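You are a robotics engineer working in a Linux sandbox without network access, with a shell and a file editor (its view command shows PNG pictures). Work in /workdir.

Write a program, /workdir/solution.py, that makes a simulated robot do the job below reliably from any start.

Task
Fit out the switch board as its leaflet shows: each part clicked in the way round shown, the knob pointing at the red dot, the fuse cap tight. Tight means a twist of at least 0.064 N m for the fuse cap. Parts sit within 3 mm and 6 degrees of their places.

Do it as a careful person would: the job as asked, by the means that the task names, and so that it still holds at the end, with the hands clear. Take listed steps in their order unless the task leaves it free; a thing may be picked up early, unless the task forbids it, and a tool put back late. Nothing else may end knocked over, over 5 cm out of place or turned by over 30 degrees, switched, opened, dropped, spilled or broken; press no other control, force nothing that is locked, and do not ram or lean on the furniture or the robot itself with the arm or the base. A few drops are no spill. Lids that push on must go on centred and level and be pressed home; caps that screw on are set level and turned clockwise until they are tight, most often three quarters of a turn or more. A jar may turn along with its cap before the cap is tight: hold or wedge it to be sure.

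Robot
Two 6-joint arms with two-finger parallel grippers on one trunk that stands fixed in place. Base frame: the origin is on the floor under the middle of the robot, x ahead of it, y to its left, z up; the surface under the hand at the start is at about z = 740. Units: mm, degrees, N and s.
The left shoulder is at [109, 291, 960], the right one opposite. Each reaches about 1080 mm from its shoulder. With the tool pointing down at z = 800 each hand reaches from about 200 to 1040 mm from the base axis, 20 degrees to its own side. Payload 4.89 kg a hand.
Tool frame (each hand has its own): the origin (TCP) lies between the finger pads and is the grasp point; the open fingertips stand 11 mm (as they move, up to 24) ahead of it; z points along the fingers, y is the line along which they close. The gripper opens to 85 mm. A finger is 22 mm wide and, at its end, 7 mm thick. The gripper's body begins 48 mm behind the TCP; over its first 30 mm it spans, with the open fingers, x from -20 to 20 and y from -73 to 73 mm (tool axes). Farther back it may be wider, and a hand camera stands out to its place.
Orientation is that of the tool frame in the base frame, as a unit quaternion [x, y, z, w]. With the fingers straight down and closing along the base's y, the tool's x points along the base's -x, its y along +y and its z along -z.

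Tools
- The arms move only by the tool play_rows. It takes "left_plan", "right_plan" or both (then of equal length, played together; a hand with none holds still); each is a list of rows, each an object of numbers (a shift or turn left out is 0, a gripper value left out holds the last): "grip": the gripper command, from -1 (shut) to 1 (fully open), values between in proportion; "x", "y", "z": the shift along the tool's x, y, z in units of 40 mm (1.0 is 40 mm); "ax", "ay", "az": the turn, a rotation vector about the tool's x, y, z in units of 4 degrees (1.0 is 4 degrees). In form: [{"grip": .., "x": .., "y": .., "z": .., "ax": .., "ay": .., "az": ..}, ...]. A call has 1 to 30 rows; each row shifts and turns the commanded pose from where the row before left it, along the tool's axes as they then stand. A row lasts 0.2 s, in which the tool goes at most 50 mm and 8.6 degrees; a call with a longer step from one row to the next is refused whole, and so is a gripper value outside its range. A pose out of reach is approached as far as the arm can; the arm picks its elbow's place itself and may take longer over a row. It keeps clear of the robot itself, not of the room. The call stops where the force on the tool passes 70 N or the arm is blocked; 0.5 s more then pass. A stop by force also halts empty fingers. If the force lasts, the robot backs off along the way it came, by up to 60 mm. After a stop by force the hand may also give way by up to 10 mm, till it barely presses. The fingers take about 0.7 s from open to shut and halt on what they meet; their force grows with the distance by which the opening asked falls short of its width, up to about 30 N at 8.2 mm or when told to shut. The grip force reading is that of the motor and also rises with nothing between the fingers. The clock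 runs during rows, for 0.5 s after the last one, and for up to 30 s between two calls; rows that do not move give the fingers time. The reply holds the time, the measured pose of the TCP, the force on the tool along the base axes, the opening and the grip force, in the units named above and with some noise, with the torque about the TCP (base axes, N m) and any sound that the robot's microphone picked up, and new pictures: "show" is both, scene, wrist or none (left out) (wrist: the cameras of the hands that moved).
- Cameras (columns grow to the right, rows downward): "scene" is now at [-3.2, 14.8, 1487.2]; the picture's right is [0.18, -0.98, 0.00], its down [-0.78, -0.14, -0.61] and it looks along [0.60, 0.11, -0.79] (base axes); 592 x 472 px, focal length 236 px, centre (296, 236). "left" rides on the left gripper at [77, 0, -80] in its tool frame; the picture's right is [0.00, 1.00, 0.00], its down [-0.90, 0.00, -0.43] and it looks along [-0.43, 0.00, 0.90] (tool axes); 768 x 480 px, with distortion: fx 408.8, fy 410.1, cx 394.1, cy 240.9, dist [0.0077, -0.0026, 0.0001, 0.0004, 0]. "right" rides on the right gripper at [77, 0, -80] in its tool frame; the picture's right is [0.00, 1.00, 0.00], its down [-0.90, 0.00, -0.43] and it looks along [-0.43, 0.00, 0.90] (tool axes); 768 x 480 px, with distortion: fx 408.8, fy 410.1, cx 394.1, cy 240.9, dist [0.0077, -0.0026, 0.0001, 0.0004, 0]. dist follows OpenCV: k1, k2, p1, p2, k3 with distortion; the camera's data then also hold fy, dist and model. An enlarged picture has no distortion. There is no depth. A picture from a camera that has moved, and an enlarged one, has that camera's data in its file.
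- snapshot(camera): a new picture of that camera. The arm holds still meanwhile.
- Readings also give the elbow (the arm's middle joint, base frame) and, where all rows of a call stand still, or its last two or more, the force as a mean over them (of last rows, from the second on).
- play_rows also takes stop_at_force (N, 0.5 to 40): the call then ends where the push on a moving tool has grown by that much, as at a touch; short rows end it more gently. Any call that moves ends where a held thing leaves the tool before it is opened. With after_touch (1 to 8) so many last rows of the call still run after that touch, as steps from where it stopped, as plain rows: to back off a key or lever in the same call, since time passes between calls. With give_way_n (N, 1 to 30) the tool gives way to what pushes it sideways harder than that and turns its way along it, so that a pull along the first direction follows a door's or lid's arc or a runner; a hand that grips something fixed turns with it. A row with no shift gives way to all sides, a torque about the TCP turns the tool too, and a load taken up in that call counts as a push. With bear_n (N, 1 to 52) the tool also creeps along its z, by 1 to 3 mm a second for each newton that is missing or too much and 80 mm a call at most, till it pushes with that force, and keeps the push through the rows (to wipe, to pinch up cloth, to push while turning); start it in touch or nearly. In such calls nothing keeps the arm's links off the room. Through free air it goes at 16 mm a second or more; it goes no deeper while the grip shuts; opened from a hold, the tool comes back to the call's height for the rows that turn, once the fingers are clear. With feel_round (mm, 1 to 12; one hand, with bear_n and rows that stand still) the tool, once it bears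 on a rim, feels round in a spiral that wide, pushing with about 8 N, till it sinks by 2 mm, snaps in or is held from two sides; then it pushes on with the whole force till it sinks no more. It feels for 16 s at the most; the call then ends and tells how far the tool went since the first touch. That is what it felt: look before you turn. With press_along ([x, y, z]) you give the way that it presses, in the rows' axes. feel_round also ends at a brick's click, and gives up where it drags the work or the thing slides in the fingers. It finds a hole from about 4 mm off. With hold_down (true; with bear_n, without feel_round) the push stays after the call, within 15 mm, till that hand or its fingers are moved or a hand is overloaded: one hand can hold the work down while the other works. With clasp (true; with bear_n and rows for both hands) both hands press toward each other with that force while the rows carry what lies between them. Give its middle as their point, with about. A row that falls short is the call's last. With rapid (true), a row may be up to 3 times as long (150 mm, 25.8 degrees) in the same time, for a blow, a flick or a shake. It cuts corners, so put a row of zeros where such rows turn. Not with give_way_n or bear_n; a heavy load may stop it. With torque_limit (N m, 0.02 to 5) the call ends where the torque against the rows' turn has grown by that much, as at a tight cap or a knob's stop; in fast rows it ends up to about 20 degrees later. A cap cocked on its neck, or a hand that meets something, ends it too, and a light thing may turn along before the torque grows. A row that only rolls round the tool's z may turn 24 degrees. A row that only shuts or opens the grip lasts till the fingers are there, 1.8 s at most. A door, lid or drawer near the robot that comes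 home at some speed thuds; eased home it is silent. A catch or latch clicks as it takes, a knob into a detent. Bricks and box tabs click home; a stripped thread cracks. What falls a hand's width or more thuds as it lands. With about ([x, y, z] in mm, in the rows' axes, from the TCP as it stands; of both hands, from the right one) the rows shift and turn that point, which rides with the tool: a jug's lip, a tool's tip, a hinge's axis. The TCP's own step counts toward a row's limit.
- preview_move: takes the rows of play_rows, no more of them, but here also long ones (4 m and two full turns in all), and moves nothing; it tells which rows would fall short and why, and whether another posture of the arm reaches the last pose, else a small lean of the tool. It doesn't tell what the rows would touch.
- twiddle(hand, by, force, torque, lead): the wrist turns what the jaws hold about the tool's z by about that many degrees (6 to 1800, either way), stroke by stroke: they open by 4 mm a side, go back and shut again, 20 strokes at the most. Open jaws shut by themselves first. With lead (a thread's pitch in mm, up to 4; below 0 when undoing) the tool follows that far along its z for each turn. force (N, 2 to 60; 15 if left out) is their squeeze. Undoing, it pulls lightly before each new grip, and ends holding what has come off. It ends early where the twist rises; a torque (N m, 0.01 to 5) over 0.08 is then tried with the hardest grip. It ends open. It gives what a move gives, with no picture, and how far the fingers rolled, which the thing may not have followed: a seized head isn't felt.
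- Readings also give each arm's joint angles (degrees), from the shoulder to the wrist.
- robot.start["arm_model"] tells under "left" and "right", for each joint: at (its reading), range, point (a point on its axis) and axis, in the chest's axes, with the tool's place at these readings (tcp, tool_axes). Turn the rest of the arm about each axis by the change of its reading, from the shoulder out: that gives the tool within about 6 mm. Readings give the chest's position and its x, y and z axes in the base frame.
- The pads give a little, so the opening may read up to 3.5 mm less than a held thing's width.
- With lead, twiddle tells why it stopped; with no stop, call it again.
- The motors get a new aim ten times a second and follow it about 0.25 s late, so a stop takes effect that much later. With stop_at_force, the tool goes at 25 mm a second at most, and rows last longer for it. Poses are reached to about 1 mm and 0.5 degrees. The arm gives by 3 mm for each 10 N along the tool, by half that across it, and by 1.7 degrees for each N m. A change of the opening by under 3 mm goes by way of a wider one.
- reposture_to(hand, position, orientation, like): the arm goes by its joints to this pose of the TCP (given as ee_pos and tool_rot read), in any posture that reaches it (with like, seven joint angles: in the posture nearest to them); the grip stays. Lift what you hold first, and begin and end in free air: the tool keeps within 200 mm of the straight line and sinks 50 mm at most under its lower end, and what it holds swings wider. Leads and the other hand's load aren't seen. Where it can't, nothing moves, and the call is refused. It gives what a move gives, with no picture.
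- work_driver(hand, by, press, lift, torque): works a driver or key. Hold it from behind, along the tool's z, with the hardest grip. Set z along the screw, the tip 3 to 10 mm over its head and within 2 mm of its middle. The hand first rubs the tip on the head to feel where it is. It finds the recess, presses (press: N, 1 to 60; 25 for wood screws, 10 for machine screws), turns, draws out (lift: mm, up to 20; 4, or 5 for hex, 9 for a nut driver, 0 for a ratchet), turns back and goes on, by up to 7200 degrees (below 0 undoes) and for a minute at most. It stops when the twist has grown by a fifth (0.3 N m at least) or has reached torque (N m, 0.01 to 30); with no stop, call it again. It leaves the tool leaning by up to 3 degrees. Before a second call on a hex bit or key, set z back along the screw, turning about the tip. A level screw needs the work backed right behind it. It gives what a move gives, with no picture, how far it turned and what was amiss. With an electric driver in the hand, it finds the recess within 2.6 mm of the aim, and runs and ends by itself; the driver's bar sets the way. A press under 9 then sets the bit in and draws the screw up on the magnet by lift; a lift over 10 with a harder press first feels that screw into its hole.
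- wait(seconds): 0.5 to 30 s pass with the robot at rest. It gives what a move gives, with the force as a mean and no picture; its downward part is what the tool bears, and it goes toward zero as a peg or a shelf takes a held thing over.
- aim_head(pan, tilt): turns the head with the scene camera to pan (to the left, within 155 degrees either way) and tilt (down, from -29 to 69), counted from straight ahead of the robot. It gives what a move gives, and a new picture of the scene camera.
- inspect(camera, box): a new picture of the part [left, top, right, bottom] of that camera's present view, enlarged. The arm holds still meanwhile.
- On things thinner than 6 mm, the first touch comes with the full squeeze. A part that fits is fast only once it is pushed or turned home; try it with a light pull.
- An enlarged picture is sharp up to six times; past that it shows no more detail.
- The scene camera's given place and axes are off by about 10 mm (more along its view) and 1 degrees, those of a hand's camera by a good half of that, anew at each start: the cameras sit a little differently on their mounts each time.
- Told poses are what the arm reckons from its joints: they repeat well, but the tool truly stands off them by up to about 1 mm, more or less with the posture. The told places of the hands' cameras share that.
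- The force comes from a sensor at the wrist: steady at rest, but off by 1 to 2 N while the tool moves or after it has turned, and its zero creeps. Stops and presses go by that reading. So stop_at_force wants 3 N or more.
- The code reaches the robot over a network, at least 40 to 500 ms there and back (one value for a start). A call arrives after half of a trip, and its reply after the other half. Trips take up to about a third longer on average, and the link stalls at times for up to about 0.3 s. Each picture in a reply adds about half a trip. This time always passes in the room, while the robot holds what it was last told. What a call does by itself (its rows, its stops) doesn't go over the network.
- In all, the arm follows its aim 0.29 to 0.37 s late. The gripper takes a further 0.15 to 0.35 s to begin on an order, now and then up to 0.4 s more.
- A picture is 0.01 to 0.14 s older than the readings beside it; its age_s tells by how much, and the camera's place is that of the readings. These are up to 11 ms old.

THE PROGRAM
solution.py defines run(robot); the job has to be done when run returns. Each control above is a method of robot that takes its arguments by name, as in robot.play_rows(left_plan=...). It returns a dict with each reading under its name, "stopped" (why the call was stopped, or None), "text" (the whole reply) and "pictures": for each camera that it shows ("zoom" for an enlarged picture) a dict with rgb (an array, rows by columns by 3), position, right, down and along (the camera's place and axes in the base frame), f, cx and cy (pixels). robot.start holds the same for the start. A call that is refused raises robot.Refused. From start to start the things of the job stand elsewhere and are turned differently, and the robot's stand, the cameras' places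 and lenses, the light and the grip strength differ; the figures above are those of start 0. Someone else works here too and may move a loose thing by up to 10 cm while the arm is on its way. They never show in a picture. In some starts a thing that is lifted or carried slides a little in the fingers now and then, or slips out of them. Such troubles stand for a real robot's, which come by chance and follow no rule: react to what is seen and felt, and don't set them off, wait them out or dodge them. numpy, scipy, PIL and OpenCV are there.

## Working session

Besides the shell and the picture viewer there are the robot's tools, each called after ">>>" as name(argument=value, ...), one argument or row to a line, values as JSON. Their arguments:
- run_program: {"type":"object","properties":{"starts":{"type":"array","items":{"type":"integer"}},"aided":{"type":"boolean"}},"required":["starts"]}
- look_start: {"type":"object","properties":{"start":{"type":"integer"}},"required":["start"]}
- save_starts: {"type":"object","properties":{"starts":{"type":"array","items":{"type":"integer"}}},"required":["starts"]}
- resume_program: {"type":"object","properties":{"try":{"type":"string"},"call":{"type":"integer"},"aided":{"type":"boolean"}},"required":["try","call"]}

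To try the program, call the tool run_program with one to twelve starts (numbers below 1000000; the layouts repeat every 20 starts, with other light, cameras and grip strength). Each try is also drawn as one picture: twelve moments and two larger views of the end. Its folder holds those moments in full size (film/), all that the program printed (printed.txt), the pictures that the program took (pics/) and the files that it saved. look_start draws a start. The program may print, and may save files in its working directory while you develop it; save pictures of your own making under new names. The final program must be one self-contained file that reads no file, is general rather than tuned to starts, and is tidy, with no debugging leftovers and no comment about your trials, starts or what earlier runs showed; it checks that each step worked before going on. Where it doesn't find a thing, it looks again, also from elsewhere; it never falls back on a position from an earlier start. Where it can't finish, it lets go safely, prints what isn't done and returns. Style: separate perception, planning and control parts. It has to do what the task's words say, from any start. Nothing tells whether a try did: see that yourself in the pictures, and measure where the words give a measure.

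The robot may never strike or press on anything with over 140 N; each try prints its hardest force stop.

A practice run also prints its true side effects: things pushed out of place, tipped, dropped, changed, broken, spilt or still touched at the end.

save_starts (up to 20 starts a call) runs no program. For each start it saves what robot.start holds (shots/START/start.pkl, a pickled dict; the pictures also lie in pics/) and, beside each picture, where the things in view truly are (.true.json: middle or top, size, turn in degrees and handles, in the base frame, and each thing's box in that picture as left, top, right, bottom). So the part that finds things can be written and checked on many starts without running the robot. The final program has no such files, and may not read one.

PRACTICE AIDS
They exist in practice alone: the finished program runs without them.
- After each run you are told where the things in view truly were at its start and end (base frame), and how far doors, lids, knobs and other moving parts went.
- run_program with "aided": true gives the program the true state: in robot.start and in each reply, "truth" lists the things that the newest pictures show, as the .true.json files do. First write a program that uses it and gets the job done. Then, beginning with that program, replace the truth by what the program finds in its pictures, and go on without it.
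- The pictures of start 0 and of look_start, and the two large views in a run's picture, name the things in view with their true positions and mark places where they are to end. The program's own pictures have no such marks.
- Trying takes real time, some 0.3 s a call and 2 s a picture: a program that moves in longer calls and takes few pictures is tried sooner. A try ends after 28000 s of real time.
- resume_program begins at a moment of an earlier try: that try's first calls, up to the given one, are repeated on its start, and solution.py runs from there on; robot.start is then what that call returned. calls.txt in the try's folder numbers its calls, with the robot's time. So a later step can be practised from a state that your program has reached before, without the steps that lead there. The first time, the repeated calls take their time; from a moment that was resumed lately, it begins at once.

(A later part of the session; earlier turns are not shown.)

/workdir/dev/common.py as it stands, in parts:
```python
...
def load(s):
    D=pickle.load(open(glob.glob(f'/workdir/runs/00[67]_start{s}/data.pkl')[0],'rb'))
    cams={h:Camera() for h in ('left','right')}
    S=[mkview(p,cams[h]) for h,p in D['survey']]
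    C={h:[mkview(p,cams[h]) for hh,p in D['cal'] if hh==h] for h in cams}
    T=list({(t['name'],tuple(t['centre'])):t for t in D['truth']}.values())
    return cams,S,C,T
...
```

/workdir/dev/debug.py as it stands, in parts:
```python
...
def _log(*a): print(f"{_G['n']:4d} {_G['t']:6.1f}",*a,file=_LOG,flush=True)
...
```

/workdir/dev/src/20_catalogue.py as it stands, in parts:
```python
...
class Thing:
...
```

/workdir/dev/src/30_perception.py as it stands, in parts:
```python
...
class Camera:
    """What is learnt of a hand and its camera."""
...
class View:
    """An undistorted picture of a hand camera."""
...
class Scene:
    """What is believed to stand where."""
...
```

```bash
cd /workdir && cat dev/src/60_job.py dev/debug.py dev/build.sh
```

```text
# =============================================================================
# The job
# =============================================================================

TIGHT = 0.064       # N m


class Job:
    def __init__(self, robot):
        self.robot, self.sounds = robot, []
        self.arms = {side: Arm(robot, side, self.sounds) for side in (RIGHT, LEFT)}
        self.scene = Scene()
        self.done = 0           # how many of the steps
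        self.surveys = 0
        self.doubts = []        # places where a closer look found nothing

    # ---- moving and looking

    def travel(self, arm, goal, opening=None):
        for _ in range(3):
            route = plan_route(arm.side, arm.pose, goal, arm.opening if opening is None else opening,
                               arm.load, self.scene.obstacles())
            if route is None:
                break
            if arm.follow(route, opening) and apart(arm.pose, goal)[0] < 12:
                if opening is not None and abs(arm.opening - opening) > 2:
                    arm.open_to(opening)
                return
        raise Setback(f"the {arm.name} arm finds no way")

    def rest(self, arm):
        if apart(arm.pose, rest_pose(arm.side))[0] > 30:
            self.travel(arm, rest_pose(arm.side), None if arm.load else WIDE_OPEN)

    def go(self, arm, goal, opening=None):
        """Brings a hand to a pose, with the other one out of its way."""
        self.rest(self.arms[-arm.side])
        self.travel(arm, goal, opening)

    def look(self, arm, thing=None):
        view = arm.look(thing)
        view.covers = self.scene.fixtures + ([arm.held] if arm.load else [])
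        return view

    def look_from(self, arm, poses):
        views = []
        for pose in poses:
            self.go(arm, pose, None if arm.load else WIDE_OPEN)
            views.append(self.look(arm))
        return views

    def survey(self):
        self.surveys += 1
        return [view for arm in self.arms.values()
                for view in self.look_from(arm, survey_poses(arm.side, self.surveys - 1))]

    def calibrate(self, arm):
        """Learns a hand's errors from views of the bare panel and a touch on it."""
        scene = self.scene
        top = carry(scene.board.pose, (0, 0, PANEL_HEIGHT))
        views = self.look_from(arm, viewpoints(arm.side, top, 220, scene.obstacles()))
        panel = calibrate(arm.camera, views, scene.board)
        if panel:
            touch = hand_pose(carry(panel.pose, (0, 0, PANEL_HEIGHT + fingertip_reach(0))),
                              bearing(-arm.pose[:3, 0]))
            self.go(arm, shift(z=22) @ touch, 0)
            if arm.feel(shift(z=-15) @ touch, 5):
                arm.camera.level = shift(z=TABLE + PANEL_HEIGHT - arm.fingertips[2]) @ arm.camera.level
            panel = calibrate(arm.camera, views, panel)
        if not panel:
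            raise Setback("the mounting panel is not to be seen")
        scene.board = panel

    def get_bearings(self):
        scene, views = self.scene, self.survey()
        scene.leaflet = find_leaflet(views)
        scene.board = find_large(board_after(0), Plan(views, *scene.area, 4), TABLE)
        if not scene.board:
            raise Setback("the mounting panel is not to be seen")
        for side in (LEFT, RIGHT):
            self.calibrate(self.arms[side])
        scene.leaflet = find_leaflet(views)
        scene.find_trays(views)
        scene.find_parts(views, self.wanted, *scene.area)

    # ---- finding and taking parts

    @property
    def wanted(self):
        return [step.kind for step in STEPS[self.done:]]

    def search_near(self, point):
        """Looks anew at the surroundings of a point."""
        point = np.r_[point[:2], TABLE + 20]
        arm = min(self.arms.values(), key=lambda arm: np.linalg.norm(arm.pose[:3, 3] - point))
        views = self.look_from(arm, viewpoints(arm.side, point, 330, self.scene.obstacles()))
        self.scene.find_parts(views, self.wanted, point[:2] - 170, point[:2] + 170)

    def likeliest(self, kind):
        """The loose part that is most likely of a kind, or None."""
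        parts = [part for part in self.scene.parts if part.kind is kind or (
            FAMILY.get(part.kind) is FAMILY.get(kind) and (part.tilt > 20 or not part.checked))]

        def merit(part):
            spare = sum(other.kind is part.kind for other in parts) > self.wanted.count(part.kind)
            doubts = sum(np.linalg.norm(part.middle - place) < 12 for place in self.doubts)
            return (min(part.score, 0.7) - 0.25 * doubts - np.linalg.norm(part.middle - self.scene.board.middle) / 1e4
                    - (0.05 if part.tilt > 20 else 0 if part.kind is kind else 0.3 if spare else 0.6))

        return max((part for part in parts if merit(part) > 0.2), key=merit, default=None)

    def examine(self, arm, part):
        """A part as a close look shows it."""
        view = self.look(arm, part)
        if part.kind is PLATE:
            seen = track(part, [view], PROPPED)
        else:
            seen = identify(FAMILY[part.kind], part.pose, [view])
        self.scene.parts.remove(part)
        if not seen or seen.score < LIKELY:
            self.doubts.append(part.middle)
            raise Setback(f"the {part.kind.name} is not where it was seen")
        seen.checked = True
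        self.scene.parts.append(seen)
        return seen

    def plan(self, part, step):
        """How to bring a part to its seat, or else to a better place; and whether it is the seat."""
        hands = {side: arm.pose for side, arm in self.arms.items()}
        obstacles = self.scene.obstacles(but=part)
        if part.tilt < 20 or part.kind in (FUSE, PLATE):
            transfer = plan_transfer(part, seats(step, self.scene.board, step.caught), hands, obstacles)
            if transfer:
                return transfer, True
        for pitch in (0, 88):
            transfer = plan_transfer(part, resting_places(part.kind, self.scene, pitch), hands, obstacles)
            if transfer:
                return transfer, False
        self.doubts.append(part.middle)
        raise Setback(f"the fingers cannot get at the {part.kind.name}")

    def fetch(self, step):
        """Takes a step's part in hand; gives the arm and its pose at the seat."""
        for _ in range(12):
            part = self.likeliest(step.kind)
            if not part:
                self.scene.find_parts(self.survey(), self.wanted, *self.scene.area)
                part = self.likeliest(step.kind)
            if not part:
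                break
            transfer, _ = self.plan(part, step)
            arm = self.arms[transfer.side]
            self.go(arm, transfer.pick @ shift(z=-HOVER), transfer.opening)
            part = self.examine(arm, part)
            if part.kind is not step.kind and part.tilt < 20:
                continue
            transfer, direct = self.plan(part, step)
            distance, angle = apart(self.arms[transfer.side].pose, transfer.pick @ shift(z=-HOVER))
            if distance > 15 or angle > 20:
                continue
            self.take(arm, part, transfer)
            if direct:
                return arm, transfer.place
            self.put_down(arm, transfer.place)
        raise Setback(f"no {step.kind.name} is to be found")

    def take(self, arm, part, transfer):
        if abs(arm.opening - transfer.opening) > 2:
            arm.open_to(transfer.opening)
        arm.move(transfer.pick @ shift(z=-28))
        for _ in range(2):
            if not arm.feel(transfer.pick, 5, stride=4):
                break
        miss = inverse(arm.pose) @ transfer.pick
        if miss[2, 3] > 2.5:
            raise Setback(f"the fingers met something on their way to the {part.kind.name}")
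        arm.grasp(part.moved(shift(miss[0, 3], 0, miss[2, 3]) @ inverse(transfer.pick)), transfer.width)
        self.scene.parts.remove(part)
        arm.move(shift(z=24) @ arm.pose, stride=10)

    def put_down(self, arm, place):
        self.go(arm, shift(z=18) @ place)
        arm.feel(shift(z=-4) @ place, 4)
        self.scene.parts.append(Thing(arm.load.kind, place @ arm.load.pose))
        arm.release()
        arm.back_off(HOVER)

    # ---- fitting parts

    def aim(self, arm, step):
        """The tool's pose that brings the held part onto its seat, from a look at both."""
        wide = self.look(arm)
        close = wide if step.kind is PLATE else self.look(arm, arm.held)
        load = find_in_hand(arm.load, close)
        if load.score > LIKELY:
            arm.load = load
        wide.covers = close.covers = [arm.held]
        board = track(self.scene.board, [wide, close])
        if board.score < LIKELY:
            raise Setback("the mounting panel is not where it was seen")
        self.scene.board = board
        goals = seats(step, board, 0) @ inverse(arm.load.pose)
        return min(goals, key=lambda goal: apart(goal, arm.pose)[1])

    def set_in(self, arm, step, place):
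        """Leads the held part into its seat as far as it goes lightly, and lets go."""
        above = step.mouth + 16
        self.go(arm, shift(z=above - step.caught) @ place)
        for _ in range(3):
            goal = self.aim(arm, step)
            arm.move(shift(z=step.mouth + 8) @ goal)
            arm.move(shift(z=step.mouth + 2.5) @ goal)
            for force in (6, 10):
                arm.feel(shift(z=-3) @ goal, force)
                if arm.pose[2, 3] - goal[2, 3] < step.caught:
                    arm.release()
                    return
            arm.move(shift(z=above) @ goal)
        raise Setback(f"the {step.kind.name} does not go in")

    def press_home(self, arm, step):
        """Presses on a part with the fingertips; gives how far it stands above its seat."""
        face = self.scene.board.pose @ step.seat @ shift(z=step.face + fingertip_reach(step.straddle))
        turns = (0, 180) if step.straddle or step.kind is PLATE else ROUND
        goals = [face @ frame(yaw=turn) @ DOWN for turn in turns]
        goal = min(goals, key=lambda goal: (not Posture(arm.side, goal).easy, apart(goal, arm.pose)[1]))
        above = shift(z=step.caught + 6) @ goal
        arm.back_off(max(0.0, above[2, 3] - arm.pose[2, 3]))
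        if max(apart(arm.pose, above)) > 10:
            self.go(arm, above, step.straddle)
        arm.open_to(step.straddle)
        arm.move(shift(z=-3) @ above)
        for force in (step.force, 1.5 * step.force):
            arm.feel(shift(z=-force / 2.2) @ goal, force)
            proud = arm.pose[2, 3] - goal[2, 3]
            if proud < 0.7:
                break
        arm.move(above)
        return proud

    def tighten(self, arm, step):
        """Screws the cap on until it holds a twist well over what is asked."""
        cap = self.scene.board.pose @ step.seat
        grip = hand_pose(carry(cap, (0, 0, 7.5 + fingertip_reach(18.5))), bearing(-arm.pose[:3, 0]))
        arm.open_to(28)
        for _ in range(4):
            arm.move(shift(z=6) @ grip)
            arm.move(grip)
            arm.open_to(0)
            arm.note(self.robot.twiddle(hand=arm.name, by=720, force=20, torque=2 * TIGHT, lead=2))
            grip[:3, :3] = hand_pose((0, 0, 0), bearing(-arm.pose[:3, 0]) + 12)[:3, :3]
            grip[2, 3] = cap[2, 3] + 5 + fingertip_reach(18.5)
            arm.move(grip)
            arm.open_to(0)
            slack = arm.twist()
            arm.play([{"az": 0.4}] * 5, torque_limit=2 * TIGHT)
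            twist = slack - arm.twist()
            arm.release()
            if twist > 1.3 * TIGHT:
                arm.back_off(25)
                return
        raise Setback("the fuse cap does not get tight")

    def fit_part(self, step):
        arm, place = self.fetch(step)
        self.set_in(arm, step, place)
        if abs(self.press_home(arm, step)) > 1.5:
            raise Setback(f"the {step.kind.name} does not sit in its place")
        if step.kind is CAP:
            self.tighten(arm, step)

    def recover(self):
        arm = min(self.arms.values(), key=lambda arm: arm.pose[2, 3])
        point = arm.fingertips
        if arm.load:
            goals = resting_places(arm.load.kind, self.scene)
            _, place = plan_placing(arm.side, arm.pose, inverse(arm.load.pose), arm.width, goals, self.scene.obstacles())
            self.put_down(arm, place)
        else:
            arm.release()
        self.search_near(point)

    def carry_out(self):
        self.get_bearings()
        for step in STEPS:
            for attempt in range(4):
                try:
                    self.fit_part(step)
                    break
                except Setback:
                    if attempt == 3:
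                        raise
                    self.recover()
            self.done += 1
            self.scene.board = Thing(board_after(self.done), self.scene.board.pose)
        for arm in self.arms.values():
            self.rest(arm)


def run(robot):
    job = Job(robot)
    try:
        job.carry_out()
    except Setback as setback:
        print("not done:", job.done, setback)


# ---- development logging
import pickle as _pk, time as _time, io as _io, traceback as _tb
np.set_printoptions(precision=1,suppress=True,linewidth=250)
_G={'t':0,'n':0,'truth':[],'views':0,'depth':0,'rec':0}
_LOG=open('log.txt','w')
def _log(*a): print(f"{_G['n']:4d} {_G['t']:6.1f}",*a,file=_LOG,flush=True)
def _d(x):
    if isinstance(x,Thing): return f'<{x.kind.name} {x.pose[:3,3].round(1)} y{bearing(x.pose[:3,1])-90:.1f} t{x.tilt:.1f} s{x.score:.2f}>'
    if isinstance(x,np.ndarray) and x.shape==(4,4): return f'[{x[:3,3].round(1)} y{wrap(bearing(x[:3,1])-90):.1f} t{angle_between(x[:3,2],-UP):.1f}]'
    if isinstance(x,Transfer): return f'T(c{x.cost:.1f} s{x.side} w{x.width} o{x.opening} {_d(x.pick)} {_d(x.place)})'
    if isinstance(x,(list,tuple)): return '('+' '.join(map(_d,x))+')'
    if isinstance(x,View): return f'v{getattr(x,"idx","?")}'
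    if isinstance(x,Arm): return x.name[0].upper()
    if isinstance(x,Step): return x.kind.name
    if isinstance(x,Kind): return x.name
    if isinstance(x,float): return f'{x:.2f}'
    if isinstance(x,(int,str,bool,type(None),np.ndarray)): return str(x)
    return ''
class _P(_pk.Pickler):
    def persistent_id(s,o):
        if isinstance(o,Kind):
            if o.name=='mounting panel': return 'board_after(%d)'%[n for n in range(_G['job'].done,-1,-1) if board_after(n) is o][0]
            return [k for k,v in globals().items() if v is o][0]
        if isinstance(o,Family): return 'FAMILIES[%d]'%FAMILIES.index(o)
        if isinstance(o,Step): return 'STEPS[%d]'%STEPS.index(o)
        if isinstance(o,Thing): return ('thing',o.kind,o.pose,o.score,o.checked)
        if isinstance(o,Scene): return ('scene',dict(o.__dict__))
        if isinstance(o,View): return ('view',o.idx,dict(o.camera.__dict__),list(o.covers))
def _rec(name,args):
    _G['rec']+=1
    with open(f'rec_{_G["rec"]:03d}_{name}.pkl','wb') as f: _P(f).dump(args)
    return f'#{_G["rec"]}'
def _truth(t,tool=None):
    if not isinstance(t,Thing): return ''
    m=t.middle if tool is None else t.moved(tool).middle
    T=[g for g in _G['truth'] if 'size' in g and (max(g['size'])>100)==(t.kind.shape.radius>60)]
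    if not T: return ''
    g=min(T,key=lambda g:np.linalg.norm(m-g['centre'])+50*(t.kind.name not in g['name']))
    return f"TRUE {g['name']} d{(m-g['centre']).round(1)} y{g['yaw']} t{g['tilt']}"
def _wrap(owner,name,rec=False,post=None,top=False,pre=False):
    f=owner[name] if isinstance(owner,dict) else getattr(owner,name)
    def g(*a,**k):
        if top and _G['depth']: return f(*a,**k)
        tag=_rec(name,(a,k)) if rec else ''
        if pre: _log('>>',name,_d(a))
        t0=_time.process_time(); _G['depth']+=rec
        try: r=f(*a,**k)
        finally: _G['depth']-=rec
        dt=_time.process_time()-t0
        if not pre: _log(name,tag,_d(a) if name not in ('find_parts','plan_transfer') else '','->',_d(r),post(a,r) if post else '',f'cpu{dt:.1f}' if dt>1 else '')
        return r
    if isinstance(owner,dict): owner[name]=g
    else: setattr(owner,name,g)
class _R:
    def __init__(s,r): s.r=r; s.start=r.start; s.Refused=r.Refused
    def __getattr__(s,n):
        def f(**k):
            r=getattr(s.r,n)(**k); _G['n']+=1; _G['t']=r.get('time_s',_G['t'])
            if n=='inspect': _G['truth']=r.get('truth') or []; _G['pic']=r['pictures']['zoom']
            ex=[l[:150] for l in r['text'].split('\n') if not l.startswith(('time_s','left_','right_','chest','head pan','left joints','right joints','truth')) and 'as much as was asked' not in l]
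            if ex and n!='inspect': _log('   !',n,ex)
            return r
        return f
_look=Arm.look
def _look2(s,*a,**k):
    v=_look(s,*a,**k); _G['views']+=1; v.idx=_G['views']; p=dict(_G['pic']); p['rgb']=cv2.imencode('.jpg',np.asarray(p['rgb'],np.uint8),[1,98,cv2.IMWRITE_JPEG_SAMPLING_FACTOR,cv2.IMWRITE_JPEG_SAMPLING_FACTOR_444])[1]
    _pk.dump((p,s.told,s.opening,_G['truth']),open(f'view_{v.idx:03d}.pkl','wb')); return v
Arm.look=_look2
_si=Setback.__init__
def _si2(s,*a): _si(s,*a); _log('SETBACK',*a)
Setback.__init__=_si2
_g=globals()
def _have(o,n): return n in o if isinstance(o,dict) else hasattr(o,n)
for _o,_n,_k in [(_g,'identify',dict(rec=True,top=True,post=lambda a,r:_truth(r))),(_g,'recognise',dict(rec=True,top=True,post=lambda a,r:_truth(r))),(_g,'track',dict(rec=True,top=True,post=lambda a,r:_truth(r))),
    (_g,'find_in_seat',dict(rec=True,top=True,post=lambda a,r:_truth(r))),
    (_g,'find_in_hand',dict(rec=True,post=lambda a,r:f'slid {r.middle-a[0].middle} {turn_of(r.pose@inverse(a[0].pose))} '+_truth(r,a[1].tool))),
    (_g,'calibrate',dict(rec=True,post=lambda a,r:f'{a[0].mount[:3,3]} {turn_of(a[0].mount)} lev {a[0].level[2,3]:.1f}')),
    (Scene,'find_trays',dict(rec=True,post=lambda a,r:_d(a[0].fixtures))),(Scene,'find_parts',dict(rec=True,post=lambda a,r:_d(a[0].parts))),
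    (Job,'plan',{}),(Job,'press_home',{}),(Job,'aim',{}),(Job,'fit_part',dict(pre=True)),(Job,'recover',dict(pre=True)),(Job,'put_down',dict(pre=True)),
    (Arm,'twist',{}),(Arm,'grasp',dict(post=lambda a,r:a[0].opening)),
    (Arm,'feel',dict(post=lambda a,r:f'at {(a[0].pose[:3,3]-a[1][:3,3]).round(1)} {turn_of(a[0].pose@inverse(a[1]))} F{a[0].reply[a[0].name+"_contact_force"]}'))]:
    if _have(_o,_n): _wrap(_o,_n,**_k)
_ji=Job.__init__
def _ji2(s,r): _G['job']=s; _ji(s,r)
Job.__init__=_ji2
_run=run
def run(robot):
    try: _run(_R(robot))
    except Exception: _log(_tb.format_exc()); raise
    _log('END',_G['job'].done,_G['job'].sounds.count('snap'),_G['job'].sounds.count('pop'),f'cpu {_time.process_time():.0f}')
#!/bin/bash
# build.sh [extra files...]  : joins dev/src into solution.py
cd /workdir
python3 - "$@" <<'P'
import glob,sys
s='\n\n'.join(open(f).read() for f in sorted(glob.glob('dev/src/*.py')))
for f in sys.argv[1:]: s+=open(f).read()
compile(s,'solution.py','exec'); open('solution.py','w').write(s); print(len(s.splitlines()),'lines')
P
```

```bash
cd /workdir && dev/build.sh dev/debug.py && cat dev/common.py && cat dev/sum.txt | head -30 && df -h /workdir | tail -1
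```

```text
1824 lines
import os
os.environ['OMP_NUM_THREADS']='1'; os.environ['OPENBLAS_NUM_THREADS']='1'
import glob,pickle,time,sys,json
for _f in sorted(glob.glob('/workdir/dev/src/*.py')): exec(compile(open(_f).read(),_f,'exec'))
cv2.setNumThreads(1)
np.set_printoptions(precision=2,suppress=True,linewidth=170)
NOM=np.eye(4); NOM[:3,:3]=Rotation.from_matrix(np.array([[0,1,0],[-.9027,0,-.4302],[-.4302,0,.9027]]).T).as_matrix(); NOM[:3,3]=[77,0,-80]
def mkview(pic,cam,op=85):
    v=View(pic,cam,np.eye(4),op); v.told_tool=v.told@inverse(NOM); return v
def load(s):
    D=pickle.load(open(glob.glob(f'/workdir/runs/00[67]_start{s}/data.pkl')[0],'rb'))
    cams={h:Camera() for h in ('left','right')}
    S=[mkview(p,cams[h]) for h,p in D['survey']]
    C={h:[mkview(p,cams[h]) for hh,p in D['cal'] if hh==h] for h in cams}
    T=list({(t['name'],tuple(t['centre'])):t for t in D['truth']}.values())
    return cams,S,C,T
def draw(view,things,sc=1):
    im=cv2.resize(np.uint8(view.image.clip(0,255))[:,:,::-1],None,fx=sc,fy=sc,interpolation=cv2.INTER_CUBIC)
    for t in things:
        P,Tn,L=visible_outline(t.kind.shape,t.pose,view)
        for a,b in zip((view.project(P-Tn*L[:,None]*.25)+.5)*sc-.5,(view.project(P+Tn*L[:,None]*.25)+.5)*sc-.5):
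            cv2.line(im,tuple(np.int32(a*16)),tuple(np.int32(b*16)),(255,0,255),1,cv2.LINE_AA,4)
    return im
def cmp(t,T):
    g=min((g for g in T if 'size' in g and (max(g['size'])>100)==(t.kind.shape.radius>60) and ('tray' in g['name'])==('tray' in t.kind.name)),key=lambda g:np.linalg.norm(t.middle-g['centre']))
    dy=min((wrap(bearing(t.pose[:3,0])-g['yaw']+k) for k in t.kind.turns),key=abs)
    return g,t.middle-g['centre'],dy
KINDS={k.name:k for k in NARROW+WIDE+(CAP,KNOB,PLATE)}; KINDS['white fuse']=FUSE
def truth_thing(g):
    k=KINDS[g['name']]; return Thing(k,frame((*g['centre'][:2],g['foot_top_z'][0]),g['yaw']))
def prep(s):
    cams,S,C,T=load(s); f=f'/tmp/prep{s}.pkl'
    if not os.path.exists(f):
        panel=find_large(board_after(0),Plan(S,(300,-400),(1000,400),4),740)
        for h in cams: p=calibrate(cams[h],C[h],panel)
        L=[p,find_large(PLATE,Plan(S,(280,-650),(1100,650),3),756,PROPPED),find_leaflet(S[:4])]
        for v in S: v.covers=L[:3]
        plan=Plan(S,(280,-650),(1100,650),3)
        L+=[find_large(MODULE_TRAY,plan,740,others=L[:2])]; L+=[find_large(PLATE_TRAY,plan,740,others=[p,L[3]])]
        pickle.dump(({h:c.__dict__ for h,c in cams.items()},[t.pose for t in L]),open(f,'wb'))
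    cd,ps=pickle.load(open(f,'rb'))
    for h in cams: cams[h].__dict__.update(cd[h])
    L=[Thing(k,p) for k,p in zip((board_after(0),PLATE,LEAFLET,MODULE_TRAY,PLATE_TRAY),ps)]
    for v in S: v.covers=L[:3]
    return S,L,T
def crop(v,P,things=(),r=40,out=200,txt=''):
    u=v.project(np.array(P,float)); k=out/2/(r*v.scale(np.array(P,float)))
    im=cv2.warpAffine(np.uint8(v.image.clip(0,255))[:,:,::-1],np.array([[k,0,out/2-k*u[0]],[0,k,out/2-k*u[1]]]),(out,out),flags=cv2.INTER_CUBIC)
    for t in things:
        for a in (v.project(visible_outline(t.kind.shape,t.pose,v)[0])-u)*k+out/2: cv2.circle(im,tuple(np.int32(a*16)),10,(255,0,255),-1,cv2.LINE_AA,4)
    for i,l in enumerate(txt.split('\n')): cv2.putText(im,l,(2,12+13*i),0,.42,(255,0,0),1,cv2.LINE_AA)
    return im
def sheet(ims,cols,name='/workdir/dev/m.png'):
    ims=ims+[0*ims[0]]*(-len(ims)%cols); cv2.imwrite(name,np.vstack([np.hstack(ims[i:i+cols]) for i in range(0,len(ims),cols)]))
--- 0 [537.8, 456.9, 1071.0] [557.6, -58.4, 1088.4] [10.1, 52.2] [-0.1, -0.1, 960.1] [(236, (472, 592, 3)), (409, (480, 768, 3)), (409, (480, 768, 3))]
   mounting panel [549, 69, 768] [260, 200, 57] 174.0 0 [740.0, 797.0]
   white fuse [533, -225, 760] [6, 6, 32] -90.0 0 [744.0, 776.0]
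   light switch [569, 417, 762] [22, 45, 36] -11.0 0 [744.0, 780.0]
   light switch [540, 313, 762] [22, 45, 36] -90.0 0 [744.0, 780.0]
   light switch [735, 386, 762] [22, 45, 36] 146.0 0 [744.0, 780.0]
   light switch [710, 238, 762] [22, 45, 36] 107.0 0 [744.0, 780.0]
   fan regulator [425, 458, 760] [45, 45, 41] 179.0 0 [740.0, 781.0]
   fuse holder [593, 253, 763] [22, 45, 38] -78.0 0 [744.0, 782.0]
   indicator lamp [402, 224, 757] [22, 45, 34] 73.0 0 [740.0, 774.0]
   power switch [600, 309, 762] [22, 45, 36] -15.0 0 [744.0, 780.0]
   socket module [717, 489, 756] [45, 45, 32] -84.0 0 [740.0, 772.0]
   blank module [383, 313, 756] [22, 45, 32] 165.0 0 [740.0, 772.0]
   fuse cap [530, -336, 753] [19, 19, 18] -171.0 0 [744.0, 762.0]
   face plate [706, -277, 760] [200, 160, 9] -84.0 1 [754.0, 766.0]
   regulator knob [428, -148, 747] [27, 27, 15] -143.0 0 [740.0, 755.0]
   green duster [548, 604, 753] [] None None None
--- 1 [647.3, 330.7, 1063.4] [573.0, -159.2, 1053.0] [2.8, 51.8] [0.1, -0.0, 960.1] [(276, (472, 592, 3)), (409, (480, 768, 3)), (409, (480, 768, 3))]
   mounting panel [677, 6, 768] [260, 200, 57] -93.0 0 [740.0, 797.0]
   white fuse [583, -275, 760] [6, 6, 32] -90.0 0 [744.0, 776.0]
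   light switch [395, 264, 758] [22, 45, 36] -169.0 0 [740.0, 776.0]
   light switch [590, 263, 762] [22, 45, 36] -90.0 0 [744.0, 780.0]
   light switch [674, 317, 762] [22, 45, 36] -90.0 0 [744.0, 780.0]
   light switch [661, 217, 762] [22, 45, 36] -19.0 0 [744.0, 780.0]
   fan regulator [791, 377, 764] [45, 45, 41] -7.0 0 [744.0, 785.0]
   fuse holder [509, 139, 759] [22, 45, 38] -76.0 0 [740.0, 778.0]
   indicator lamp [612, 445, 757] [22, 45, 34] -98.0 0 [740.0, 774.0]
   power switch [739, 302, 762] [22, 45, 36] 100.0 0 [744.0, 780.0]
   socket module [584, 349, 760] [45, 45, 32] 71.0 0 [744.0, 776.0]
   blank module [461, 268, 756] [22, 45, 32] 67.0 0 [740.0, 772.0]
/dev/vda        252G  2.4G   79G   3% /
```

>>> run_program(
  starts=[21,22,23],
  aided=true,
)

```text
start 21: the program crashed; ended at 44 s after 28 calls; force stops 0; side effects: none; picture: runs/016_start21/film.png
truly, at the start (base frame, mm): mounting panel middle [677.0, 6.0, 768.0], turned -93.0 degrees; white fuse middle [583.0, -275.0, 760.0], turned -90.0 degrees; light switch middle [395.0, 264.0, 758.0], turned -169.0 degrees; light switch middle [590.0, 263.0, 762.0], turned -90.0 degrees; light switch middle [674.0, 317.0, 762.0], turned -90.0 degrees; light switch middle [661.0, 217.0, 762.0], turned -19.0 degrees; fan regulator middle [791.0, 377.0, 764.0], turned -7.0 degrees; fuse holder middle [509.0, 139.0, 759.0], turned -76.0 degrees; indicator lamp middle [612.0, 445.0, 757.0], turned -98.0 degrees; power switch middle [739.0, 302.0, 762.0], turned 100.0 degrees; socket module middle [584.0, 349.0, 760.0], turned 71.0 degrees; blank module middle [461.0, 268.0, 756.0], turned 67.0 degrees; fuse cap middle [564.0, -310.0, 753.0], turned -166.0 degrees;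 face plate middle [718.0, -275.0, 760.0], turned -90.0 degrees; regulator knob middle [446.0, -124.0, 747.0], turned 41.0 degrees; white parts tray middle [678.0, -275.0, 749.0], turned -90.0 degrees
truly, at the end (base frame, mm): mounting panel middle [677.0, 6.0, 768.0], turned -93.0 degrees; white fuse middle [583.0, -275.0, 760.0], turned -90.0 degrees; light switch middle [395.0, 264.0, 758.0], turned -169.0 degrees; light switch middle [590.0, 263.0, 762.0], turned -90.0 degrees; light switch middle [674.0, 317.0, 762.0], turned -90.0 degrees; light switch middle [661.0, 217.0, 762.0], turned -19.0 degrees; fan regulator middle [791.0, 377.0, 764.0], turned -7.0 degrees; fuse holder middle [509.0, 139.0, 759.0], turned -76.0 degrees; indicator lamp middle [612.0, 445.0, 757.0], turned -98.0 degrees; power switch middle [739.0, 302.0, 762.0], turned 100.0 degrees; socket module middle [584.0, 349.0, 760.0], turned 71.0 degrees; blank module middle [461.0, 268.0, 756.0], turned 67.0 degrees; fuse cap middle [564.0, -310.0, 753.0], turned -166.0 degrees; face plate middle [718.0, -275.0, 760.0], turned -90.0 degrees; regulator knob middle [446.0, -124.0, 747.0], turned 41.0 degrees; switch board leaflet middle [942.0, -26.0, 873.0], turned -88.0 degrees
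Traceback (most recent call last):
  File "solution.py", line 1822, in run
    try: _run(_R(robot))
         ~~~~^^^^^^^^^^^
  File "solution.py", line 1730, in run
    job.carry_out()
    ~~~~~~~~~~~~~^^
  File "solution.py", line 1711, in carry_out
    self.get_bearings()
    ~~~~~~~~~~~~~~~~~^^
  File "solution.py", line 1508, in get_bearings
    self.calibrate(self.arms[side])
    ~~~~~~~~~~~~~~^^^^^^^^^^^^^^^^^
  File "solution.py", line 1489, in calibrate
    panel = calibrate(arm.camera, views, scene.board)
  File "solution.py", line 1778, in g
    tag=_rec(name,(a,k)) if rec else ''
        ~~~~^^^^^^^^^^^^
  File "solution.py", line 1765, in _rec
    with open(f'rec_{_G["rec"]:03d}_{name}.pkl','wb') as f: _P(f).dump(args)
                                                            ~~~~~~~~~~^^^^^^
_pickle.PicklingError: Can't pickle <class '<run_path>.Camera'>: import of module '<run_path>' failed

start 22: the program crashed; ended at 42 s after 28 calls; force stops 0; side effects: none; picture: runs/016_start22/film.png
truly, at the start (base frame, mm): mounting panel middle [629.0, 22.0, 768.0], turned -178.0 degrees; white fuse middle [520.0, -230.0, 760.0], turned -91.0 degrees; light switch middle [421.0, 457.0, 758.0], turned -70.0 degrees; light switch middle [557.0, 311.0, 762.0], turned -90.0 degrees; light switch middle [647.0, 366.0, 762.0], turned -20.0 degrees; light switch middle [624.0, 260.0, 762.0], turned -90.0 degrees; fan regulator middle [516.0, 494.0, 760.0], turned -70.0 degrees; fuse holder middle [359.0, 233.0, 759.0], turned 102.0 degrees; indicator lamp middle [641.0, 527.0, 757.0], turned -82.0 degrees; power switch middle [624.0, 313.0, 762.0], turned -90.0 degrees; socket module middle [707.0, 177.0, 756.0], turned 19.0 degrees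; blank module middle [558.0, 176.0, 756.0], turned -65.0 degrees; fuse cap middle [501.0, -268.0, 753.0], turned 158.0 degrees; face plate middle [697.0, -295.0, 760.0], turned 2.0 degrees; regulator knob middle [505.0, -135.0, 751.0], turned -17.0 degrees; white parts tray middle [615.0, -232.0, 749.0], turned -91.0 degrees
truly, at the end (base frame, mm): mounting panel middle [629.0, 22.0, 768.0], turned -178.0 degrees; white fuse middle [520.0, -230.0, 760.0], turned -91.0 degrees; light switch middle [421.0, 457.0, 758.0], turned -70.0 degrees; light switch middle [557.0, 311.0, 762.0], turned -90.0 degrees; light switch middle [647.0, 366.0, 762.0], turned -20.0 degrees; light switch middle [624.0, 260.0, 762.0], turned -90.0 degrees; fan regulator middle [516.0, 494.0, 760.0], turned -70.0 degrees; fuse holder middle [359.0, 233.0, 759.0], turned 102.0 degrees; indicator lamp middle [641.0, 527.0, 757.0], turned -82.0 degrees; power switch middle [624.0, 313.0, 762.0], turned -90.0 degrees; socket module middle [707.0, 177.0, 756.0], turned 19.0 degrees; blank module middle [558.0, 176.0, 756.0], turned -65.0 degrees; fuse cap middle [501.0, -268.0, 753.0], turned 158.0 degrees; face plate middle [697.0, -295.0, 760.0], turned 2.0 degrees; regulator knob middle [505.0, -135.0, 751.0], turned -17.0 degrees; yellow cloth middle [568.0, -502.0, 759.0], its own corners [[665.0, -576.0, 741.0], [621.0, -481.0, 741.0], [455.0, -411.0, 741.0], [594.0, -498.0, 787.0]], 27% lying open
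Traceback (most recent call last):
  File "solution.py", line 1822, in run
    try: _run(_R(robot))
         ~~~~^^^^^^^^^^^
  File "solution.py", line 1730, in run
    job.carry_out()
    ~~~~~~~~~~~~~^^
  File "solution.py", line 1711, in carry_out
    self.get_bearings()
    ~~~~~~~~~~~~~~~~~^^
  File "solution.py", line 1508, in get_bearings
    self.calibrate(self.arms[side])
    ~~~~~~~~~~~~~~^^^^^^^^^^^^^^^^^
  File "solution.py", line 1489, in calibrate
    panel = calibrate(arm.camera, views, scene.board)
  File "solution.py", line 1778, in g
    tag=_rec(name,(a,k)) if rec else ''
        ~~~~^^^^^^^^^^^^
  File "solution.py", line 1765, in _rec
    with open(f'rec_{_G["rec"]:03d}_{name}.pkl','wb') as f: _P(f).dump(args)
                                                            ~~~~~~~~~~^^^^^^
_pickle.PicklingError: Can't pickle <class '<run_path>.Camera'>: import of module '<run_path>' failed

start 23: the program crashed; ended at 39 s after 28 calls; force stops 0; side effects: none; picture: runs/016_start23/film.png
truly, at the start (base frame, mm): mounting panel middle [705.0, 11.0, 768.0], turned -90.0 degrees; white fuse middle [579.0, -285.0, 760.0], turned -84.0 degrees; light switch middle [654.0, 447.0, 758.0], turned 135.0 degrees; light switch middle [571.0, 260.0, 762.0], turned -76.0 degrees; light switch middle [674.0, 317.0, 762.0], turned -90.0 degrees; light switch middle [668.0, 193.0, 762.0], turned -112.0 degrees; fan regulator middle [918.0, 296.0, 760.0], turned -49.0 degrees; fuse holder middle [574.0, 325.0, 763.0], turned -173.0 degrees; indicator lamp middle [411.0, 366.0, 757.0], turned -163.0 degrees; power switch middle [684.0, 243.0, 762.0], turned 114.0 degrees; socket module middle [551.0, -38.0, 756.0], turned 74.0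 degrees; blank module middle [511.0, 269.0, 756.0], turned -4.0 degrees; fuse cap middle [552.0, -340.0, 753.0], turned 53.0 degrees; face plate middle [743.0, -327.0, 760.0], turned 160.0 degrees; regulator knob middle [483.0, -237.0, 747.0], turned -54.0 degrees; white parts tray middle [678.0, 290.0, 747.0], turned -90.0 degrees
truly, at the end (base frame, mm): mounting panel middle [705.0, 11.0, 768.0], turned -90.0 degrees; white fuse middle [579.0, -285.0, 760.0], turned -84.0 degrees; light switch middle [654.0, 447.0, 758.0], turned 135.0 degrees; light switch middle [571.0, 260.0, 762.0], turned -76.0 degrees; light switch middle [674.0, 317.0, 762.0], turned -90.0 degrees; light switch middle [668.0, 193.0, 762.0], turned -112.0 degrees; fan regulator middle [918.0, 296.0, 760.0], turned -49.0 degrees; fuse holder middle [574.0, 325.0, 763.0], turned -173.0 degrees; indicator lamp middle [411.0, 366.0, 757.0], turned -163.0 degrees; power switch middle [684.0, 243.0, 762.0], turned 114.0 degrees; socket module middle [551.0, -38.0, 756.0], turned 74.0 degrees; blank module middle [511.0, 269.0, 756.0], turned -4.0 degrees; fuse cap middle [552.0, -340.0, 753.0], turned 53.0 degrees; face plate middle [743.0, -327.0, 760.0], turned 160.0 degrees; regulator knob middle [483.0, -237.0, 747.0], turned -54.0 degrees; switch board leaflet middle [951.0, 11.0, 873.0], turned -91.0 degrees
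Traceback (most recent call last):
  File "solution.py", line 1822, in run
    try: _run(_R(robot))
         ~~~~^^^^^^^^^^^
  File "solution.py", line 1730, in run
    job.carry_out()
    ~~~~~~~~~~~~~^^
  File "solution.py", line 1711, in carry_out
    self.get_bearings()
    ~~~~~~~~~~~~~~~~~^^
  File "solution.py", line 1508, in get_bearings
    self.calibrate(self.arms[side])
    ~~~~~~~~~~~~~~^^^^^^^^^^^^^^^^^
  File "solution.py", line 1489, in calibrate
    panel = calibrate(arm.camera, views, scene.board)
  File "solution.py", line 1778, in g
    tag=_rec(name,(a,k)) if rec else ''
        ~~~~^^^^^^^^^^^^
  File "solution.py", line 1765, in _rec
    with open(f'rec_{_G["rec"]:03d}_{name}.pkl','wb') as f: _P(f).dump(args)
                                                            ~~~~~~~~~~^^^^^^
_pickle.PicklingError: Can't pickle <class '<run_path>.Camera'>: import of module '<run_path>' failed
```

```bash
cd /workdir && python3 - <<'P'
s=open('dev/debug.py').read()
s=s.replace("        if isinstance(o,Scene): return","        if isinstance(o,Camera): return ('camera',dict(o.__dict__))\n        if isinstance(o,Scene): return")
s=s.replace("except Exception: _log(_tb.format_exc()); raise","except Exception: _log(_tb.format_exc()); print('CRASH',_tb.format_exc()[-300:])")
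open('dev/debug.py','w').write(s)
P
cat >> dev/common.py <<'P'
def rundir(r): return glob.glob(f'/workdir/runs/{r}')[0]
def getview(r,idx,cam=None):
    p,told,op,truth=pickle.load(open(f'{rundir(r)}/view_{idx:03d}.pkl','rb')); p=dict(p); p['rgb']=cv2.imdecode(p['rgb'],1)
    v=View(p,cam or Camera(),told,op); v.truth=truth; v.idx=idx; return v
def rec(r,n):
    class U(pickle.Unpickler):
        def persistent_load(s,o):
            if isinstance(o,str): return eval(o)
            if o[0]=='thing': return Thing(*o[1:])
            if o[0]=='camera': c=Camera(); c.__dict__.update(o[1]); return c
            if o[0]=='scene': c=Scene(); c.__dict__.update(o[1]); return c
            if o[0]=='view':
                c=Camera(); c.__dict__.update(o[2]); v=getview(r,o[1],c); v.covers=o[3]; return v
    return U(open(glob.glob(f'{rundir(r)}/rec_{n:03d}_*')[0],'rb')).load()[0]
P
dev/build.sh dev/debug.py
```

```text
1825 lines
```

>>> run_program(
  starts=[21],
  aided=true,
)

```text
start 21: the program ran to its end; ended at 542 s after 294 calls; force stops 0; side effects: sb lamp is still touched; picture: runs/017_start21/film.png
truly, at the start (base frame, mm): mounting panel middle [677.0, 6.0, 768.0], turned -93.0 degrees; white fuse middle [583.0, -275.0, 760.0], turned -90.0 degrees; light switch middle [395.0, 264.0, 758.0], turned -169.0 degrees; light switch middle [590.0, 263.0, 762.0], turned -90.0 degrees; light switch middle [674.0, 317.0, 762.0], turned -90.0 degrees; light switch middle [661.0, 217.0, 762.0], turned -19.0 degrees; fan regulator middle [791.0, 377.0, 764.0], turned -7.0 degrees; fuse holder middle [509.0, 139.0, 759.0], turned -76.0 degrees; indicator lamp middle [612.0, 445.0, 757.0], turned -98.0 degrees; power switch middle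 [739.0, 302.0, 762.0], turned 100.0 degrees; socket module middle [584.0, 349.0, 760.0], turned 71.0 degrees; blank module middle [461.0, 268.0, 756.0], turned 67.0 degrees; fuse cap middle [564.0, -310.0, 753.0], turned -166.0 degrees; face plate middle [718.0, -275.0, 760.0], turned -90.0 degrees; regulator knob middle [446.0, -124.0, 747.0], turned 41.0 degrees; white parts tray middle [678.0, -275.0, 749.0], turned -90.0 degrees
truly, at the end (base frame, mm): mounting panel middle [677.0, 6.0, 768.0], turned -93.0 degrees; white fuse middle [583.0, -275.0, 760.0], turned -90.0 degrees; light switch middle [711.0, -8.0, 795.0], turned -93.0 degrees; light switch middle [714.0, 38.0, 793.0], turned -93.0 degrees; light switch middle [673.0, 16.0, 808.0], turned -63.0 degrees; light switch middle [715.0, 60.0, 793.0], turned -93.0 degrees; fan regulator middle [709.0, -41.0, 795.0], turned -93.0 degrees; fuse holder middle [509.0, 139.0, 759.0], turned -76.0 degrees; indicator lamp middle [644.0, 41.0, 830.0], turned -93.0 degrees; power switch middle [739.0, 302.0, 762.0], turned 100.0 degrees; socket module middle [584.0, 349.0, 760.0], turned 71.0 degrees; blank module middle [461.0, 268.0, 756.0], turned 67.0 degrees; fuse cap middle [564.0, -310.0, 753.0], turned -166.0 degrees; face plate middle [718.0, -275.0, 760.0], turned -90.0 degrees; regulator knob middle [446.0, -124.0, 747.0], turned 41.0 degrees; white parts tray middle [678.0, 290.0, 747.0], turned -90.0 degrees
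not done: 5 the indicator lamp does not go in
```

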